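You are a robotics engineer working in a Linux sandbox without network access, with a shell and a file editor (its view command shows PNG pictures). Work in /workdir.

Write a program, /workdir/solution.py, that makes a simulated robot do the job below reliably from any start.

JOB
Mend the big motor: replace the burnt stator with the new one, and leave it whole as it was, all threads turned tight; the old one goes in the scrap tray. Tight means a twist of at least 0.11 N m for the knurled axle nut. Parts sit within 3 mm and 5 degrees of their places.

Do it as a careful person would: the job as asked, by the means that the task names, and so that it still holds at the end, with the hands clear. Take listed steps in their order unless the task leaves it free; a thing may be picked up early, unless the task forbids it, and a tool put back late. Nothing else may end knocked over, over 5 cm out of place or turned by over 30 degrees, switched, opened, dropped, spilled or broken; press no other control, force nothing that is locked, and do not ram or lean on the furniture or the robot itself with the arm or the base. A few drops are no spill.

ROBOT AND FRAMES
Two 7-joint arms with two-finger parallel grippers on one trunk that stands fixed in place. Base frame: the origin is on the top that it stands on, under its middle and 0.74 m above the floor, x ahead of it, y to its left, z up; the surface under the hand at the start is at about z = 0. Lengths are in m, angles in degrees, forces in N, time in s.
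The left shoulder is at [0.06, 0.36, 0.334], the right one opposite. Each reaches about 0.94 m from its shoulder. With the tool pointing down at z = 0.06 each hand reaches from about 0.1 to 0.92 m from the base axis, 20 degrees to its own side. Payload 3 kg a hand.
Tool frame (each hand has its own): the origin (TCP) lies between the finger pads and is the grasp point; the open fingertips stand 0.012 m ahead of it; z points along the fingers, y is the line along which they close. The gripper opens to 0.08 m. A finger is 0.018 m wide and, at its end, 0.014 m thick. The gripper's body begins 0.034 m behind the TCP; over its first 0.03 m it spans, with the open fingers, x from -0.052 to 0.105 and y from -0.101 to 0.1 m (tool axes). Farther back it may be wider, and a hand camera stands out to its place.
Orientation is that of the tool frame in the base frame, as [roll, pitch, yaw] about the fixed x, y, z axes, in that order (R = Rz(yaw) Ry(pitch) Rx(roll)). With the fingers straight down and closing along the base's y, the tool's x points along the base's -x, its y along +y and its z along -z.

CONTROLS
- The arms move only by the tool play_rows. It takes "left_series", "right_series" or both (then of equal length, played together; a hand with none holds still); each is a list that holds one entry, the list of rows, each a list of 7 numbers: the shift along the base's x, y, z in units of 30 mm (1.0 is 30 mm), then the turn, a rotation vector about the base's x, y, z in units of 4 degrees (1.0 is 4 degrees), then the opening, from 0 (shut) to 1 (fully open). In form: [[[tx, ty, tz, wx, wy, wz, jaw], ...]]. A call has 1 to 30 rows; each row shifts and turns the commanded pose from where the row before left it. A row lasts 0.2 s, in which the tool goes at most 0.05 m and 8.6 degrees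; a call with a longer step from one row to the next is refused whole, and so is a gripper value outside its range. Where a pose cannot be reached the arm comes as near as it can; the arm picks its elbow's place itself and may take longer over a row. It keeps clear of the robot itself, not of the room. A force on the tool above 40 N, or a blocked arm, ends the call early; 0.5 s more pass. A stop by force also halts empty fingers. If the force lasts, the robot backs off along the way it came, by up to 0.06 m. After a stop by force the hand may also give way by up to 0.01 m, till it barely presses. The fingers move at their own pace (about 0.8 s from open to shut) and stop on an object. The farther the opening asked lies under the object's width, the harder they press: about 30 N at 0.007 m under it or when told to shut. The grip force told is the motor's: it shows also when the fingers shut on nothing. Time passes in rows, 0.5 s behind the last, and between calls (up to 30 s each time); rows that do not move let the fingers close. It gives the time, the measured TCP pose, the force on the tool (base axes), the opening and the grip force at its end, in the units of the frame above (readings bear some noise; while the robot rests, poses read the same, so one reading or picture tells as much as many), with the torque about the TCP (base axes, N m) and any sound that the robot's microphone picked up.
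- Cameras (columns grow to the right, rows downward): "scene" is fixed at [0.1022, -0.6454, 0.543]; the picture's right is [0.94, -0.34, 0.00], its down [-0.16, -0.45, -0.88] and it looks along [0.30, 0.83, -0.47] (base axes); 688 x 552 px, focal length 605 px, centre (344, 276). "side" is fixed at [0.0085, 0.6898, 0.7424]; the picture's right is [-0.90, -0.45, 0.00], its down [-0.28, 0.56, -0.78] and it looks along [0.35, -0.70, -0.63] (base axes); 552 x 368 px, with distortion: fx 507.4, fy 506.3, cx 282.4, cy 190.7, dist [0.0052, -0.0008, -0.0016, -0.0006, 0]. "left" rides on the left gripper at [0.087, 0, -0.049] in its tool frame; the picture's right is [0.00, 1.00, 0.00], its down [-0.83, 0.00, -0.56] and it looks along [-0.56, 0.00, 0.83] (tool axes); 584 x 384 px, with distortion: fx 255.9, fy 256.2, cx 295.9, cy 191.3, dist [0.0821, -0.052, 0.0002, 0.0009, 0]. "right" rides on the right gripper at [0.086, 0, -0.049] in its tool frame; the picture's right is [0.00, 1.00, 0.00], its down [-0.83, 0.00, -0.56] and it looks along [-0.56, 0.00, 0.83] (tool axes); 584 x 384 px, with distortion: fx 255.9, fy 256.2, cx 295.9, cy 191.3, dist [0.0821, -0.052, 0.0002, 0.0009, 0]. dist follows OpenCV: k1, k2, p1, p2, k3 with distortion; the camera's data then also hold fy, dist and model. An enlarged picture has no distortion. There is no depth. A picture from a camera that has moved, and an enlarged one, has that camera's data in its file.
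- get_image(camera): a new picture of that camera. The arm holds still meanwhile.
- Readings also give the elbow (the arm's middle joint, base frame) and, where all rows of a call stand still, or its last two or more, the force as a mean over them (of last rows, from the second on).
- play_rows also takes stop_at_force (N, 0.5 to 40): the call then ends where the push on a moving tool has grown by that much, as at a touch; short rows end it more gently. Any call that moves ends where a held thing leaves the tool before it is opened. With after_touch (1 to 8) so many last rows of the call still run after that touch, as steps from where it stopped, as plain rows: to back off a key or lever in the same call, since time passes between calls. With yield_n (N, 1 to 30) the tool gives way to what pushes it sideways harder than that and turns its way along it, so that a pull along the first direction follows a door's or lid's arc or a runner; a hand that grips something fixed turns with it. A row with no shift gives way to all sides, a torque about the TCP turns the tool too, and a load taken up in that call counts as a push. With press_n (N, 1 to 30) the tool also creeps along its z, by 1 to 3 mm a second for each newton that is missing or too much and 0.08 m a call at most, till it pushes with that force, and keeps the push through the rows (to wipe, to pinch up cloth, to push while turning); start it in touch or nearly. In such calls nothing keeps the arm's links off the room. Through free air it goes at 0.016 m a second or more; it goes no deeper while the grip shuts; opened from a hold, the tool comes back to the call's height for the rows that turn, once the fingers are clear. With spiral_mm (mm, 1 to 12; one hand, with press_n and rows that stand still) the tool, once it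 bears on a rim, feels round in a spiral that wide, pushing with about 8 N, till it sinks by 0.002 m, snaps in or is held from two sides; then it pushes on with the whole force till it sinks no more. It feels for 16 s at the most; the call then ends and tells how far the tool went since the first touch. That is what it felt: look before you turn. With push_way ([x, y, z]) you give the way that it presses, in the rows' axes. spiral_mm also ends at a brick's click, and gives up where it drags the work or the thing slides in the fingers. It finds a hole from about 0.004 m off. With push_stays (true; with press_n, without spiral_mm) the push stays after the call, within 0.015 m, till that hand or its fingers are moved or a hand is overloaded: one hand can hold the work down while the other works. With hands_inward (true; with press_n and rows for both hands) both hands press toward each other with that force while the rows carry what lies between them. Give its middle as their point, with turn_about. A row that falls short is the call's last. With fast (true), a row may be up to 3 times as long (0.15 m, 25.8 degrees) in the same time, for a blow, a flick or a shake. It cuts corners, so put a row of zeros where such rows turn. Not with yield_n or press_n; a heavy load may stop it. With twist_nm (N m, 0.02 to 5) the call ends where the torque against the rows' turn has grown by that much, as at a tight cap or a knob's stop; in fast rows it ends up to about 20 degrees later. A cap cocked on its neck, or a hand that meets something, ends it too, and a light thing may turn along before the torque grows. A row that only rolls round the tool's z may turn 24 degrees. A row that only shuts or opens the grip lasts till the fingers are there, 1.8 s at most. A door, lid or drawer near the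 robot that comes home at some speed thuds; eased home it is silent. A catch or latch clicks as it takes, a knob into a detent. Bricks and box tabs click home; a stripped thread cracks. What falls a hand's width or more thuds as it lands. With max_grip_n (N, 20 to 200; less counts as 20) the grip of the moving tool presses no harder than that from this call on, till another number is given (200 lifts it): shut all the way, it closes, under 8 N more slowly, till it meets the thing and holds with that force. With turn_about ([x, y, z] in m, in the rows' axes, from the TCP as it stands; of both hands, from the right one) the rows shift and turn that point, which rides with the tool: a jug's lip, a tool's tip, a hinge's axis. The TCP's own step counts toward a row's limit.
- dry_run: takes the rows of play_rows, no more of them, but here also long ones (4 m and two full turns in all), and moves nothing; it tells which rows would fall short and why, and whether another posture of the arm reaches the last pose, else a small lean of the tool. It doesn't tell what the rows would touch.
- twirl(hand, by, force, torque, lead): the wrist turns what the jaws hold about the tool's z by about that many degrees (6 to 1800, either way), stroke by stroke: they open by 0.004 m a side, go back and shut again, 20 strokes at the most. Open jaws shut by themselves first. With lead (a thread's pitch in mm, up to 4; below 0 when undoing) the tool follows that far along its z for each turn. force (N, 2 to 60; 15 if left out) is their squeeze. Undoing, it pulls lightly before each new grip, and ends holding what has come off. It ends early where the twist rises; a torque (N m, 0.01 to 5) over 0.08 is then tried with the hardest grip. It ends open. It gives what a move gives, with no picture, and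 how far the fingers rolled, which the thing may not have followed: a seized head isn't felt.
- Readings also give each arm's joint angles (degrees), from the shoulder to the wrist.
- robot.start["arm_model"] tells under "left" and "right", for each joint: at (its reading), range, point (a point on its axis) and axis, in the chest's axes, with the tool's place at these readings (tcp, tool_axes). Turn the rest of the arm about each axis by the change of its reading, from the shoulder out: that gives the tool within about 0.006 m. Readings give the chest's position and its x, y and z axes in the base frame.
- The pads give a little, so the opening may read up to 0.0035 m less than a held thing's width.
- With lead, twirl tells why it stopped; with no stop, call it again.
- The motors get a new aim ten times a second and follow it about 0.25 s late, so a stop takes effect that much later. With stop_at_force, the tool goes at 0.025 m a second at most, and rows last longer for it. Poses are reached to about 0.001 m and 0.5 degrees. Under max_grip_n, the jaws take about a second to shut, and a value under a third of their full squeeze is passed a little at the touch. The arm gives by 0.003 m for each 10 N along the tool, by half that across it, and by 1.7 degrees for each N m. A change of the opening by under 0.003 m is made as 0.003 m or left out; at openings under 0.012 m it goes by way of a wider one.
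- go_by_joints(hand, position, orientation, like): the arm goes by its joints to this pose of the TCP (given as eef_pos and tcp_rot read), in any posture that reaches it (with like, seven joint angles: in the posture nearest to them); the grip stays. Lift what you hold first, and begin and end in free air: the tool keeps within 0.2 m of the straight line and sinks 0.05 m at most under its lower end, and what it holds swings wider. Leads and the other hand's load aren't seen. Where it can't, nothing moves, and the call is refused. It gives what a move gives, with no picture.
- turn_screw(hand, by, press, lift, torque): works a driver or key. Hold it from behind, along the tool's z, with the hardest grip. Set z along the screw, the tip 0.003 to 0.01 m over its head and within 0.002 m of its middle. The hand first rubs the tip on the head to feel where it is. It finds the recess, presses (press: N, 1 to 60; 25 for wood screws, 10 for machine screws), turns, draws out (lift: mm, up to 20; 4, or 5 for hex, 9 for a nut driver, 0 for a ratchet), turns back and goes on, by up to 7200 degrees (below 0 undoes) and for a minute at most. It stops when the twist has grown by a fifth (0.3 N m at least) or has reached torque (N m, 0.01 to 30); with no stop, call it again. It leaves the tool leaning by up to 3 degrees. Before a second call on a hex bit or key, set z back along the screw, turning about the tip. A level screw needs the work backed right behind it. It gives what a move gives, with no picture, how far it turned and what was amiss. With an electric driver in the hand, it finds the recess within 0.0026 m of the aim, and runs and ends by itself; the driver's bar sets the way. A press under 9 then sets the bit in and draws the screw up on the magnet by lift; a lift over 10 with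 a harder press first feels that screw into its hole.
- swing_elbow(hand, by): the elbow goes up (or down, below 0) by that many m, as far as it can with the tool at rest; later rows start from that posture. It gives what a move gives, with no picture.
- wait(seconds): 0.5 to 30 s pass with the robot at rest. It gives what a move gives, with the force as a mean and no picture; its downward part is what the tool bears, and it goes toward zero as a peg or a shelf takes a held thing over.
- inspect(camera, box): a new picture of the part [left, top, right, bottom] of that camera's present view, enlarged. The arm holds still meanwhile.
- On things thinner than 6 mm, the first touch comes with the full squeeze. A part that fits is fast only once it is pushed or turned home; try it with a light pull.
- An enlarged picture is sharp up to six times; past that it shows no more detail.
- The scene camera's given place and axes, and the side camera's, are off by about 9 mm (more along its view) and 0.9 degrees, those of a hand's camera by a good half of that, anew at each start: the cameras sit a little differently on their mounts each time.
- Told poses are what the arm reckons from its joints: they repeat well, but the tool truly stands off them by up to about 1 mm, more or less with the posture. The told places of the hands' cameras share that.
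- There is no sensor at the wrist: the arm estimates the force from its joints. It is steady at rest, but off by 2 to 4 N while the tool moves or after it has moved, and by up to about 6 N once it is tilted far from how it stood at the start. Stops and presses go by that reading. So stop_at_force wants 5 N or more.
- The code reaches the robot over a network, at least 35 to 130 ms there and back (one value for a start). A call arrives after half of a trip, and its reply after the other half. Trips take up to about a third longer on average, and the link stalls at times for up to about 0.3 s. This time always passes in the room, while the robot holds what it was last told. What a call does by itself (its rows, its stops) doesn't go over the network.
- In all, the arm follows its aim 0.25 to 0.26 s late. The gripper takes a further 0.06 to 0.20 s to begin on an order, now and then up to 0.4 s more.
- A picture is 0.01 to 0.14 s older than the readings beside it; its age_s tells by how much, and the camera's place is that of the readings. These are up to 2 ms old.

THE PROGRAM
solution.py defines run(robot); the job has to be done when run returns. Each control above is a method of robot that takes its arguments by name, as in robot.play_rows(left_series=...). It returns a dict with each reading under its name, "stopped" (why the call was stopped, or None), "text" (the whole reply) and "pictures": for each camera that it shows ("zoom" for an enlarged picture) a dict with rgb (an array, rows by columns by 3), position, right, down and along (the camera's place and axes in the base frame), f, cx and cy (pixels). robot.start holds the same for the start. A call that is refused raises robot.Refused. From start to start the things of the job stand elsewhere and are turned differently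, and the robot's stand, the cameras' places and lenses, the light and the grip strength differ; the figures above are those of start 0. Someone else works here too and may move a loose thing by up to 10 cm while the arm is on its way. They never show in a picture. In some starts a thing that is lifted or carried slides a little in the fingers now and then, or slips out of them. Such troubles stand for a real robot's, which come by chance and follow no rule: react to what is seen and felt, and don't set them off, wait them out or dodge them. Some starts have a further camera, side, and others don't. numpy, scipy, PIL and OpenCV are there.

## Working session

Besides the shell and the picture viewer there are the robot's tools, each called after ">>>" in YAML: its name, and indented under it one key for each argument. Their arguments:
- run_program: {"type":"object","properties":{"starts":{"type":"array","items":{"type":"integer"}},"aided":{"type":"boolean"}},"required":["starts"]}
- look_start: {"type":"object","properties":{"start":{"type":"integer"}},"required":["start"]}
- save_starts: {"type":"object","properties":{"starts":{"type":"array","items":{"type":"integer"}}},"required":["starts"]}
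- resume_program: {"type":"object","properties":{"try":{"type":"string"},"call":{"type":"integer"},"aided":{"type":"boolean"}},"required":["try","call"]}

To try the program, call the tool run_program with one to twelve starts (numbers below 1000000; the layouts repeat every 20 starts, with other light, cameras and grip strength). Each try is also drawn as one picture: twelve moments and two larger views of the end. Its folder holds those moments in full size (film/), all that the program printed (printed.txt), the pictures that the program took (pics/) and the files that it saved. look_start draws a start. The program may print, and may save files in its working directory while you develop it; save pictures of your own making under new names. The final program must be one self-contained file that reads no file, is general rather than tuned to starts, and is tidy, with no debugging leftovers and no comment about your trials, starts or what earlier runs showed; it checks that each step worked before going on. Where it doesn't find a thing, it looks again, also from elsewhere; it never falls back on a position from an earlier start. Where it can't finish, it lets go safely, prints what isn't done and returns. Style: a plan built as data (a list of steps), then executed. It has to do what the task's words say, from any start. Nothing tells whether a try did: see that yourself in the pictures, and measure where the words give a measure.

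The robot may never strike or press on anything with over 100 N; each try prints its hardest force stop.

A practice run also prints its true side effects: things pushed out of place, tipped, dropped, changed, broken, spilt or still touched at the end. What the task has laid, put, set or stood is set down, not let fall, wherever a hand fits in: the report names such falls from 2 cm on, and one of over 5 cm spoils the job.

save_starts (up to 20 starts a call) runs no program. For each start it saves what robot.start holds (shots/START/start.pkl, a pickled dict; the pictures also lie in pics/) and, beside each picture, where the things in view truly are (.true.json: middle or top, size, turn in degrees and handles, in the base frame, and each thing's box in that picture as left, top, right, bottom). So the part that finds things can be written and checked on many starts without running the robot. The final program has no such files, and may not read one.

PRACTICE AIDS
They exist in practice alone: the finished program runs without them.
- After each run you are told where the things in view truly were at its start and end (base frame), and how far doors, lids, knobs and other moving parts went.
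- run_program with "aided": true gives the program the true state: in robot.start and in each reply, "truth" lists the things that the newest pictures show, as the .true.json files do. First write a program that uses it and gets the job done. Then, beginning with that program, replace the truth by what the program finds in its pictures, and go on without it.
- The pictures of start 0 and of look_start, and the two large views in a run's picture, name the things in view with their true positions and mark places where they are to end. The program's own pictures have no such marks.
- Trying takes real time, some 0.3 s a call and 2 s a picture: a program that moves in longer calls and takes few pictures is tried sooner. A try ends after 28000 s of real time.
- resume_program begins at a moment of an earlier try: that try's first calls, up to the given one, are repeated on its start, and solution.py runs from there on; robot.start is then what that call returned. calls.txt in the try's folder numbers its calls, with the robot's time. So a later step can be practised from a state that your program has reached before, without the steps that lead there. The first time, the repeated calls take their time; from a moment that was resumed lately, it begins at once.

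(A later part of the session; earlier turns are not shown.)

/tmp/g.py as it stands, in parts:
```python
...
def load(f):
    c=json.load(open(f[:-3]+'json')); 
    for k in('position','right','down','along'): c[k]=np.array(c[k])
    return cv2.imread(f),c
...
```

```bash
cd /workdir; ls; ls dev runs shots | head -80; cat dev/lib.py; cat dev/mk.sh; cat dev/mont.py
```

```text
dev
dump.py
pics
runs
shots
solution.py
start0
dev:
lib.py
mk.sh
mont.py

runs:
002_start7
003_start7
004_start7
005_start7
006_start7
007_start7
008_start7
009_start7
010_start7
011_start7
012_start7
013_start7
014_start7
015_start7
016_start7

shots:
0
1
10
11
12
13
14
15
16
17
18
19
2
3
4
5
6
7
8
9
import numpy as np, time, json
from scipy.spatial.transform import Rotation as Rot
np.set_printoptions(precision=4,suppress=True,linewidth=200)
R0=np.diag([-1.,1,-1])
def down(yaw,tilt=0):
    return Rot.from_euler('z',yaw,degrees=True).as_matrix()@R0@Rot.from_euler('y',tilt,degrees=True).as_matrix()
class Arm:
    quiet=False
    def __init__(s,robot,side,state):
        s.r=robot; s.side=side; s.st=state; s.jaw=min(1,state['last'][side+'_finger_gap']/0.08); s.seen=set()
    @property
    def last(s): return s.st['last']
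    @property
    def p(s): return np.array(s.last[s.side+'_eef_pos'])
    @property
    def R(s): return Rot.from_euler('xyz',s.last[s.side+'_tcp_rot'],degrees=True).as_matrix()
    def show(s,tag=''):
        l=s.last;k=s.side
        if s.quiet and not l['stopped'] and tag in('to','by','grip'): return
        print(f"{tag:6s} p={l[k+'_eef_pos']} r={l[k+'_tcp_rot']} F={l[k+'_ft_force']} M={l[k+'_moment']} gap={l[k+'_finger_gap']} g={l[k+'_grip_force']}{' q='+str([int(x) for x in l[k+'_joint angles']]) if not s.quiet else ''} stop={(l['stopped'] or '')[:22]}")
        extra=[x for x in l['text'].split('\n') if not x.startswith(('left_','right_','chest','clock')) and 'joints allow' not in x and not x.startswith('stop')]
        if extra: print('      ',extra)
    def call(s,name,**k):
        r=getattr(s.r,name)(**k)
        if s.side+'_eef_pos' in r: s.st['last']=r
        return r
    def rows(s,rows,tag='',**k):
        for i in range(0,len(rows),30):
            r=s.call('play_rows',**{s.side+'_series':[[list(map(float,x)) for x in rows[i:i+30]]]},**k)
            if r['stopped']: break
        s.show(tag); return r
    def line(s,dp,rv=(0,0,0),step=0.03,astep=8,jaw=None):
        if jaw is not None: s.jaw=jaw
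        dp=np.array(dp,float); rv=np.array(rv,float)
        n=int(max(1,np.ceil(np.linalg.norm(dp)/step),np.ceil(np.linalg.norm(rv)/astep)))
        return [[*(dp/n/0.03),*(rv/n/4),s.jaw]]*n
    def to(s,p,R=None,step=0.03,jaw=None,tag='to',hold=1,**k):
        rv=(0,0,0) if R is None else Rot.from_matrix(R@s.R.T).as_rotvec(degrees=True)
        return s.rows(s.line(np.array(p)-s.p,rv,step,jaw=jaw)+[[0]*6+[s.jaw]]*hold,tag,**k)
    def by(s,dp,rv=(0,0,0),step=0.03,astep=8,jaw=None,tag='by',hold=1,**k):
        return s.rows(s.line(dp,rv,step,astep,jaw=jaw)+[[0]*6+[s.jaw]]*hold,tag,**k)
    def grip(s,gap,**k):
        s.jaw=gap/0.08
        return s.rows([[0]*6+[s.jaw]]*3,'grip',**k)
    def truth(s,r):
        for t in r.get('truth',[]):
            key=(t['name'],str(t.get('centre')),t.get('yaw'),t.get('tilt'))
            s.st.setdefault('T',{})[t['name']]=t
            if key not in s.st.setdefault('seen',set()) and 'leaflet' not in t['name'] and 'scrap' not in t['name']: print('   T',t['name'],t['centre'],t['size'],t['yaw'],t['tilt'],t['foot_top_z'])
            s.st['seen'].add(key)
    def img(s,cam=None):
        r=s.call('get_image',camera=cam or s.side); s.truth(r); return r
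    def zoom(s,cam,pt,size):
        """enlarge round a 3D point"""
        if cam in('left','right'):
            a=Arm(s.r,cam,s.st); R=a.R; c=s.st['cam'][cam]
            pos=a.p+R@c['position']; ax=[R@c[k] for k in('right','down','along')]
        else:
            c=s.st['cam'][cam]; pos=c['position']; ax=[c[k] for k in('right','down','along')]
        d=np.array(pt)-pos; z=d@ax[2]
        u=c['cx']+c['f']*(d@ax[0])/z; v=c['cy']+c['f']*(d@ax[1])/z
        h=c['f']*size/z/2; H,W=c['shape']; w=h*W/H
        box=[int(max(0,u-w)),int(max(0,v-h)),int(min(W,u+w)),int(min(H,v+h))]
        try:
            r=s.call('inspect',camera=cam,box=box); s.truth(r); return r
        except s.r.Refused as e: print('refused',e,box)
def setup(robot,start_no=None):
    import pickle
    st={'last':robot.start,'cam':{}}
    s0=robot.start if start_no is None else pickle.load(open(f'/workdir/shots/{start_no}/start.pkl','rb'))
    for k,c in s0['pictures'].items():
        d={x:c[x] for x in('position','right','down','along','f','cx','cy')}; d['shape']=c['rgb'].shape[:2]
        if k in('left','right'):
            R=Rot.from_euler('xyz',s0[k+'_tcp_rot'],degrees=True).as_matrix()
            d['position']=R.T@(c['position']-np.array(s0[k+'_eef_pos']))
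            for x in('right','down','along'): d[x]=R.T@c[x]
        st['cam'][k]=d
    return Arm(robot,'left',st),Arm(robot,'right',st)
#!/bin/bash
cat /workdir/dev/lib.py > /workdir/solution.py; cat >> /workdir/solution.py
import sys,glob
from PIL import Image,ImageDraw
def mont(fs,out='/tmp/m.png',cols=3,scale=1.0):
    ims=[Image.open(f).convert('RGB') for f in fs]
    w=int(max(i.width for i in ims)*scale);h=int(max(i.height for i in ims)*scale)
    rows=(len(ims)+cols-1)//cols
    W=Image.new('RGB',(w*min(cols,len(ims)),h*rows))
    for k,(i,f) in enumerate(zip(ims,fs)):
        i=i.resize((int(i.width*scale),int(i.height*scale)),Image.LANCZOS)
        ImageDraw.Draw(i).text((3,3),f.split('/')[-1],fill=(255,255,0))
        W.paste(i,(w*(k%cols),h*(k//cols)))
    W.save(out)
if __name__=='__main__':
    cols=int(sys.argv[1]);scale=float(sys.argv[2])
    mont(sys.argv[3:],cols=cols,scale=scale)
```

```bash
cd /workdir; cat dump.py; ls shots/0 shots/0/pics; python3 -c "
import json
d=json.load(open('shots/0/pics/000_right.true.json'))
print(json.dumps(d,indent=0)[:3000])
"; python3 --version; python3 -c "import cv2,scipy,numpy;print(cv2.__version__,scipy.__version__,numpy.__version__)"
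```

```text
import json,glob,pickle
for s in range(20):
    d={}
    for f in glob.glob(f'shots/{s}/pics/*.true.json'):
        for t in json.load(open(f))['things']:
            d[t['name']]=t
    st=pickle.load(open(f'shots/{s}/start.pkl','rb'))
    print(s, list(st['pictures']), st['left_eef_pos'], st['right_eef_pos'], st['chest position'])
    for k,t in d.items(): print('    ',k,t.get('centre',t.get('top')),t['size'],t['yaw'])
st=pickle.load(open(f'shots/0/start.pkl','rb'))
for k,v in st.items():
    if k!='pictures': print(k,v)
print({k:v for k,v in st['pictures']['left'].items() if k!='rgb'})
shots/0:
pics
start.pkl

shots/0/pics:
000_left.json
000_left.png
000_left.true.json
000_right.json
000_right.png
000_right.true.json
000_scene.json
000_scene.png
000_scene.true.json
000_side.json
000_side.png
000_side.true.json
{
"time_s": 0.0,
"things": [
{
"name": "new stator",
"centre": [
0.271,
0.042,
0.007
],
"size": [
0.041,
0.041,
0.014
],
"yaw": 165.0,
"tilt": 0,
"foot_top_z": [
0.0,
0.014
]
},
{
"name": "motor bell",
"centre": [
0.291,
0.178,
0.07
],
"size": [
0.05,
0.05,
0.04
],
"yaw": -90.0,
"tilt": 0,
"foot_top_z": [
0.05,
0.09
],
"box": [
422,
-93,
461,
-80
]
},
{
"name": "large black propeller",
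"centre": [
0.291,
0.178,
0.108
],
"size": [
0.254,
0.038,
0.047
],
"yaw": -90.0,
"tilt": 0,
"foot_top_z": [
0.085,
0.132
]
},
{
"name": "lift scrap",
"top": [
0.259,
-0.157,
0.004
],
"size": [
0.104,
0.094
],
"yaw": -65.0
},
{
"name": "motor leaflet",
"centre": [
0.582,
0.191,
0.133
],
"size": [
0.42,
0.193,
0.265
],
"yaw": -82.0,
"tilt": 0,
"foot_top_z": [
0.0,
0.265
],
"box": [
253,
66,
636,
314
]
}
]
}
Python 3.13.15
4.12.0 1.16.1 2.3.5
```

View /workdir/start0/pics/000_scene.png

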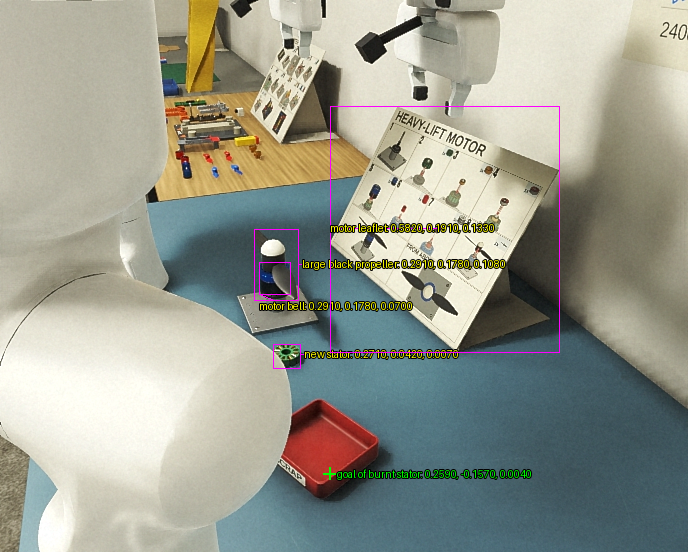

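```bash
cd /workdir; python3 dump.py | grep -v "^arm_model" | cut -c1-220 | head -150; ls runs/016_start7/pics runs/008_start7/pics runs/009_start7/pics runs/010_start7/pics | grep -v json | tr '\n' ' '
```

```text
0 ['scene', 'right', 'left', 'side'] [0.4096, 0.4186, 0.3853] [0.484, 0.0299, 0.3702] [-0.0001, -0.0001, 0.3339]
     new stator [0.271, 0.042, 0.007] [0.041, 0.041, 0.014] 165.0
     motor bell [0.291, 0.178, 0.07] [0.05, 0.05, 0.04] -90.0
     large black propeller [0.291, 0.178, 0.108] [0.254, 0.038, 0.047] -90.0
     lift scrap [0.259, -0.157, 0.004] [0.104, 0.094] -65.0
     motor leaflet [0.582, 0.191, 0.133] [0.42, 0.193, 0.265] -82.0
1 ['scene', 'right', 'left', 'side'] [0.5422, 0.3305, 0.3503] [0.5537, -0.2144, 0.3709] [0.0001, -0.0, 0.334]
     new stator [0.31, -0.095, 0.007] [0.041, 0.041, 0.014] 17.0
     motor bell [0.291, 0.078, 0.07] [0.05, 0.05, 0.04] -90.0
     large black propeller [0.291, 0.077, 0.108] [0.254, 0.038, 0.047] -90.0
     lift scrap [0.173, -0.12, 0.004] [0.104, 0.094] -106.0
     motor leaflet [0.59, -0.021, 0.133] [0.42, 0.193, 0.265] -95.0
2 ['scene', 'right', 'left', 'side'] [0.4589, 0.4992, 0.331] [0.4838, 0.0392, 0.3912] [0.0, 0.0, 0.334]
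     new stator [0.273, 0.089, 0.007] [0.041, 0.041, 0.014] -86.0
     motor bell [0.291, 0.228, 0.07] [0.05, 0.05, 0.04] -90.0
     large black propeller [0.291, 0.228, 0.108] [0.254, 0.038, 0.047] -90.0
     lift scrap [0.368, 0.02, 0.004] [0.104, 0.094] -90.0
     motor leaflet [0.491, 0.321, 0.133] [0.42, 0.193, 0.265] -99.0
     scrap tray [0.368, 0.02, 0.014] [0.11, 0.1, 0.028] -90.0
3 ['scene', 'right', 'left', 'side'] [0.4695, 0.3368, 0.3759] [0.4837, -0.0342, 0.4133] [-0.0001, -0.0001, 0.334]
     new stator [0.183, -0.047, 0.007] [0.041, 0.041, 0.014] -156.0
     motor bell [0.241, 0.128, 0.07] [0.05, 0.05, 0.04] -90.0
     large black propeller [0.241, 0.127, 0.108] [0.254, 0.038, 0.047] -90.0
     lift scrap [0.17, -0.157, 0.004] [0.104, 0.094] -78.0
     motor leaflet [0.539, 0.212, 0.133] [0.42, 0.193, 0.265] -96.0
4 ['scene', 'right', 'left', 'side'] [0.4431, 0.5043, 0.3603] [0.4826, 0.0492, 0.3691] [0.0001, 0.0, 0.334]
     new stator [0.374, 0.044, 0.007] [0.041, 0.041, 0.014] 27.0
     motor bell [0.291, 0.178, 0.07] [0.05, 0.05, 0.04] -90.0
     large black propeller [0.291, 0.178, 0.108] [0.254, 0.038, 0.047] -90.0
     lift scrap [0.19, 0.036, 0.004] [0.104, 0.094] 67.0
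     motor leaflet [0.574, 0.272, 0.133] [0.42, 0.193, 0.265] -97.0
5 ['scene', 'right', 'left', 'side'] [0.5091, 0.471, 0.3167] [0.5779, -0.0379, 0.3394] [0.0, 0.0, 0.334]
     new stator [0.27, 0.046, 0.007] [0.041, 0.041, 0.014] -171.0
     motor bell [0.291, 0.178, 0.07] [0.05, 0.05, 0.04] -90.0
     large black propeller [0.291, 0.177, 0.108] [0.254, 0.038, 0.047] -90.0
     lift scrap [0.254, -0.089, 0.004] [0.104, 0.094] -124.0
     motor leaflet [0.494, 0.169, 0.133] [0.42, 0.193, 0.265] -95.0
6 ['scene', 'right', 'left', 'side'] [0.3491, 0.5263, 0.3565] [0.578, 0.0303, 0.346] [-0.0001, 0.0001, 0.334]
     new stator [0.098, -0.04, 0.007] [0.041, 0.041, 0.014] -47.0
     motor bell [0.191, 0.178, 0.07] [0.05, 0.05, 0.04] -90.0
     large black propeller [0.191, 0.178, 0.108] [0.254, 0.038, 0.047] -90.0
     lift scrap [0.225, -0.014, 0.004] [0.104, 0.094] -84.0
     motor leaflet [0.432, 0.133, 0.133] [0.42, 0.193, 0.265] -81.0
7 ['scene', 'right', 'left', 'side'] [0.5811, 0.3484, 0.3846] [0.5025, -0.124, 0.4002] [0.0001, 0.0001, 0.334]
     new stator [0.246, 0.199, 0.007] [0.041, 0.041, 0.014] -68.0
     motor bell [0.291, 0.078, 0.07] [0.05, 0.05, 0.04] -90.0
     large black propeller [0.291, 0.077, 0.108] [0.254, 0.038, 0.047] -90.0
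     lift scrap [0.291, -0.17, 0.004] [0.104, 0.094] 78.0
     motor leaflet [0.561, 0.057, 0.133] [0.42, 0.193, 0.265] -110.0
     scrap tray [0.291, -0.17, 0.014] [0.11, 0.1, 0.028] 78.0
8 ['scene', 'right', 'left', 'side'] [0.3941, 0.5448, 0.386] [0.5396, 0.0986, 0.3542] [-0.0001, -0.0001, 0.334]
     new stator [0.214, 0.053, 0.007] [0.041, 0.041, 0.014] 58.0
     motor bell [0.241, 0.228, 0.07] [0.05, 0.05, 0.04] -90.0
     large black propeller [0.241, 0.227, 0.108] [0.254, 0.038, 0.047] -90.0
     lift scrap [0.188, -0.075, 0.004] [0.104, 0.094] -75.0
     motor leaflet [0.506, 0.09, 0.133] [0.42, 0.193, 0.265] -107.0
9 ['scene', 'right', 'left', 'side'] [0.3758, 0.3786, 0.4043] [0.5998, -0.0655, 0.3377] [-0.0001, -0.0001, 0.3341]
     new stator [0.133, 0.058, 0.007] [0.041, 0.041, 0.014] 41.0
     motor bell [0.241, 0.128, 0.07] [0.05, 0.05, 0.04] -90.0
     large black propeller [0.241, 0.127, 0.108] [0.254, 0.038, 0.047] -90.0
     lift scrap [0.294, -0.111, 0.004] [0.104, 0.094] 75.0
     motor leaflet [0.543, 0.171, 0.133] [0.42, 0.193, 0.265] -85.0
10 ['scene', 'right', 'left', 'side'] [0.4717, 0.4055, 0.3652] [0.5555, -0.0648, 0.3434] [0.0, 0.0001, 0.334]
     new stator [0.197, 0.014, 0.007] [0.041, 0.041, 0.014] 17.0
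     motor bell [0.241, 0.128, 0.07] [0.05, 0.05, 0.04] -90.0
     large black propeller [0.241, 0.127, 0.108] [0.254, 0.038, 0.047] -90.0
     lift scrap [0.339, -0.14, 0.004] [0.104, 0.094] -79.0
     motor leaflet [0.52, 0.211, 0.133] [0.42, 0.193, 0.265] -81.0
     scrap tray [0.339, -0.14, 0.014] [0.11, 0.1, 0.028] -79.0
11 ['scene', 'right', 'left', 'side'] [0.5069, 0.4409, 0.3076] [0.4791, -0.0757, 0.3907] [-0.0002, 0.0001, 0.3341]
     new stator [0.112, -0.069, 0.007] [0.041, 0.041, 0.014] 47.0
     motor bell [0.241, 0.128, 0.07] [0.05, 0.05, 0.04] -90.0
     large black propeller [0.241, 0.127, 0.108] [0.254, 0.038, 0.047] -90.0
     lift scrap [0.222, -0.124, 0.004] [0.104, 0.094] -87.0
     motor leaflet [0.493, 0.248, 0.133] [0.42, 0.193, 0.265] -104.0
12 ['scene', 'right', 'left', 'side'] [0.4193, 0.5247, 0.3435] [0.5573, -0.0145, 0.3094] [-0.0001, 0.0, 0.334]
     new stator [0.33, 0.057, 0.007] [0.041, 0.041, 0.014] 31.0
     motor bell [0.241, 0.178, 0.07] [0.05, 0.05, 0.04] -90.0
     large black propeller [0.241, 0.177, 0.108] [0.254, 0.038, 0.047] -90.0
     lift scrap [0.268, -0.074, 0.004] [0.104, 0.094] -133.0
     motor leaflet [0.536, 0.159, 0.133] [0.42, 0.193, 0.265] -85.0
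     scrap tray [0.268, -0.074, 0.014] [0.11, 0.1, 0.028] -133.0
13 ['scene', 'right', 'left', 'side'] [0.5447, 0.3448, 0.3196] [0.4826, -0.0476, 0.4122] [-0.0002, -0.0001, 0.334]
     new stator [0.26, -0.054, 0.007] [0.041, 0.041, 0.014] -130.0
     motor bell [0.241, 0.128, 0.07] [0.05, 0.05, 0.04] -90.0
     large black propeller [0.241, 0.127, 0.108] [0.254, 0.038, 0.047] -90.0
     lift scrap [0.232, -0.175, 0.004] [0.104, 0.094] -113.0
     motor leaflet [0.519, 0.175, 0.133] [0.42, 0.193, 0.265] -95.0
14 ['scene', 'right', 'left', 'side'] [0.4536, 0.4946, 0.3855] [0.5732, -0.3597, 0.3858] [-0.0, 0.0002, 0.334]
     new stator [0.186, 0.064, 0.007] [0.041, 0.041, 0.014] -61.0
     motor bell [0.191, 0.228, 0.07] [0.05, 0.05, 0.04] -90.0
     large black propeller [0.191, 0.227, 0.108] [0.254, 0.038, 0.047] -90.0
     lift scrap [0.237, -0.051, 0.004] [0.104, 0.094] -107.0
     motor leaflet [0.412, 0.321, 0.133] [0.42, 0.193, 0.265] -76.0
15 ['scene', 'right', 'left', 'side'] [0.5104, 0.3256, 0.3773] [0.5395, -0.1301, 0.3787] [0.0, 0.0001, 0.3341]
     new stator [0.124, -0.051, 0.007] [0.041, 0.041, 0.014] 111.0
     motor bell [0.291, 0.128, 0.07] [0.05, 0.05, 0.04] -90.0
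     large black propeller [0.291, 0.127, 0.108] [0.254, 0.038, 0.047] -90.0
     lift scrap [0.268, -0.135, 0.004] [0.104, 0.094] -125.0
     motor leaflet [0.547, 0.033, 0.133] [0.42, 0.193, 0.265] -74.0
16 ['scene', 'right', 'left', 'side'] [0.5562, 0.2478, 0.3377] [0.5872, -0.234, 0.3966] [-0.0, -0.0001, 0.334]
     new stator [0.295, -0.088, 0.007] [0.041, 0.041, 0.014] 84.0
     motor bell [0.291, 0.078, 0.07] [0.05, 0.05, 0.04] -90.0
     large black propeller [0.291, 0.077, 0.108] [0.254, 0.038, 0.047] -90.0
     lift scrap [0.158, -0.134, 0.004] [0.104, 0.094] -127.0
     motor leaflet [0.499, 0.112, 0.133] [0.42, 0.193, 0.265] -70.0
17 ['scene', 'right', 'left', 'side'] [0.3372, 0.4656, 0.3741] [0.6022, 0.0796, 0.3297] [0.0001, -0.0, 0.3338]
     new stator [0.124, 0.126, 0.007] [0.041, 0.041, 0.014] -16.0
     motor bell [0.291, 0.278, 0.07] [0.05, 0.05, 0.04] -90.0
     large black propeller [0.291, 0.278, 0.108] [0.254, 0.038, 0.047] -90.0
     lift scrap [0.234, 0.033, 0.004] [0.104, 0.094] 158.0
     motor leaflet [0.595, 0.194, 0.133] [0.42, 0.193, 0.265] -90.0
18 ['scene', 'right', 'left', 'side'] [0.5244, 0.3219, 0.3983] [0.5388, -0.0721, 0.3564] [-0.0, -0.0001, 0.3338]
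     new stator [0.252, -0.138, 0.007] [0.041, 0.041, 0.014] 165.0
     motor bell [0.291, 0.128, 0.07] [0.05, 0.05, 0.04] -90.0
     large black propeller [0.291, 0.127, 0.108] [0.254, 0.038, 0.047] -90.0
     lift scrap [0.355, -0.025, 0.004] [0.104, 0.094] -27.0
     motor leaflet [0.583, -0.012, 0.133] [0.42, 0.193, 0.265] -91.0
     scrap tray [0.355, -0.025, 0.014] [0.11, 0.1, 0.028] -27.0
19 ['scene', 'right', 'left', 'side'] [0.3161, 0.4246, 0.3375] [0.5375, 0.018, 0.4031] [-0.0001, -0.0, 0.334]
     new stator [0.331, 0.057, 0.007] [0.041, 0.041, 0.014] -137.0
     motor bell [0.291, 0.228, 0.07] [0.05, 0.05, 0.04] -90.0
     large black propeller [0.291, 0.227, 0.108] [0.254, 0.038, 0.047] -90.0
     lift scrap [0.168, -0.025, 0.004] [0.104, 0.094] -75.0
     motor leaflet [0.548, 0.256, 0.133] [0.42, 0.193, 0.265] -85.0
stopped None
text clock: 0.0
left_eef_pos: [0.4096, 0.4186, 0.3853]
left_tcp_rot: [179.8, 0.1, 180.0]
left_ft_force: [0.0, 0.0, 0.0]
left_moment: [0.0, 0.0, 0.0]
left_finger_gap: 0.08
left_grip_force: 0.1
left_joint angles: [-7.5, -37.0, -1.6, 145.5, -1.2, 71.4, -8.5]
left_elbow: [-0.063, 0.346, 0.6361]
right_eef_pos: [0.484, 0.0299, 0.3702]
right_tcp_rot: [-180.0, 0.0, -179.9]
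right_ft_force: [0.0, 0.0, 0.0]
right_moment: [0.0, 0.0, 0.0]
right_finger_gap: 0.08
right_grip_force: 0.2
right_joint angles: [37.6, 3.4, 5.1, 108.6, -0.3, 68.0, 42.8]
right_elbow: [0.1361, -0.293, 0.645]
chest position: [-0.0001, -0.0001, 0.3339]
chest axes: [[1.0, 0.0004, 0.0], [-0.0004, 1.0, 0.0], [0.0, 0.0, 1.0]]
clock 0.0
left_eef_pos [0.4096, 0.4186, 0.3853]
left_tcp_rot [179.8, 0.1, 180.0]
left_ft_force [0.0, 0.0, 0.0]
left_moment [0.0, 0.0, 0.0]
runs/008_start7/pics: 058_zoom.png 065_zoom.png 068_zoom.png 069_zoom.png 077_zoom.png 084_zoom.png 087_zoom.png 088_zoom.png 096_zoom.png 102_zoom.png 105_zoom.png 106_zoom.png 114_zoom.png 121_zoom.png 124_zoom.png 125_zoom.png 128_zoom.png 129_zoom.png  runs/009_start7/pics: 139_zoom.png 145_zoom.png 150_right.png 152_zoom.png 154_zoom.png 155_right.png 161_zoom.png 163_zoom.png 164_zoom.png 165_zoom.png  runs/010_start7/pics: 167_zoom.png 172_right.png 194_right.png 200_right.png 201_zoom.png  runs/016_start7/pics: 000_left.png 000_right.png 000_scene.png 000_side.png 004_zoom.png 005_zoom.png 007_zoom.png 008_zoom.png 011_right.png 013_right.png 017_right.png 020_right.png 
```

```bash
cd /workdir; python3 dev/mont.py 4 0.6 runs/008_start7/pics/*.png; cp /tmp/m.png /tmp/m1.png; python3 dev/mont.py 2 1.0 runs/016_start7/pics/011_right.png runs/016_start7/pics/013_right.png runs/016_start7/pics/017_right.png runs/016_start7/pics/020_right.png; cp /tmp/m.png /tmp/m2.png; python3 dev/mont.py 4 0.6 runs/009_start7/pics/*.png runs/010_start7/pics/*.png;  cp /tmp/m.png /tmp/m3.png; python3 -c "
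from PIL import Image
import glob
for f in sorted(glob.glob('runs/008_start7/pics/*.png'))[:3]: print(Image.open(f).size)
print(open('runs/008_start7/pics/058_zoom.json').read())"
```

```text
(584, 385)
(584, 385)
(584, 385)
{"position": [0.2898, -0.0081, 0.2086], "right": [-1.0, 0.002, -0.0019], "down": [0.0005, 0.8293, 0.5588], "along": [0.0026, 0.5588, -0.8293], "f": 538.7, "cx": 291.2, "cy": 49.9, "age_s": 0.013}
```

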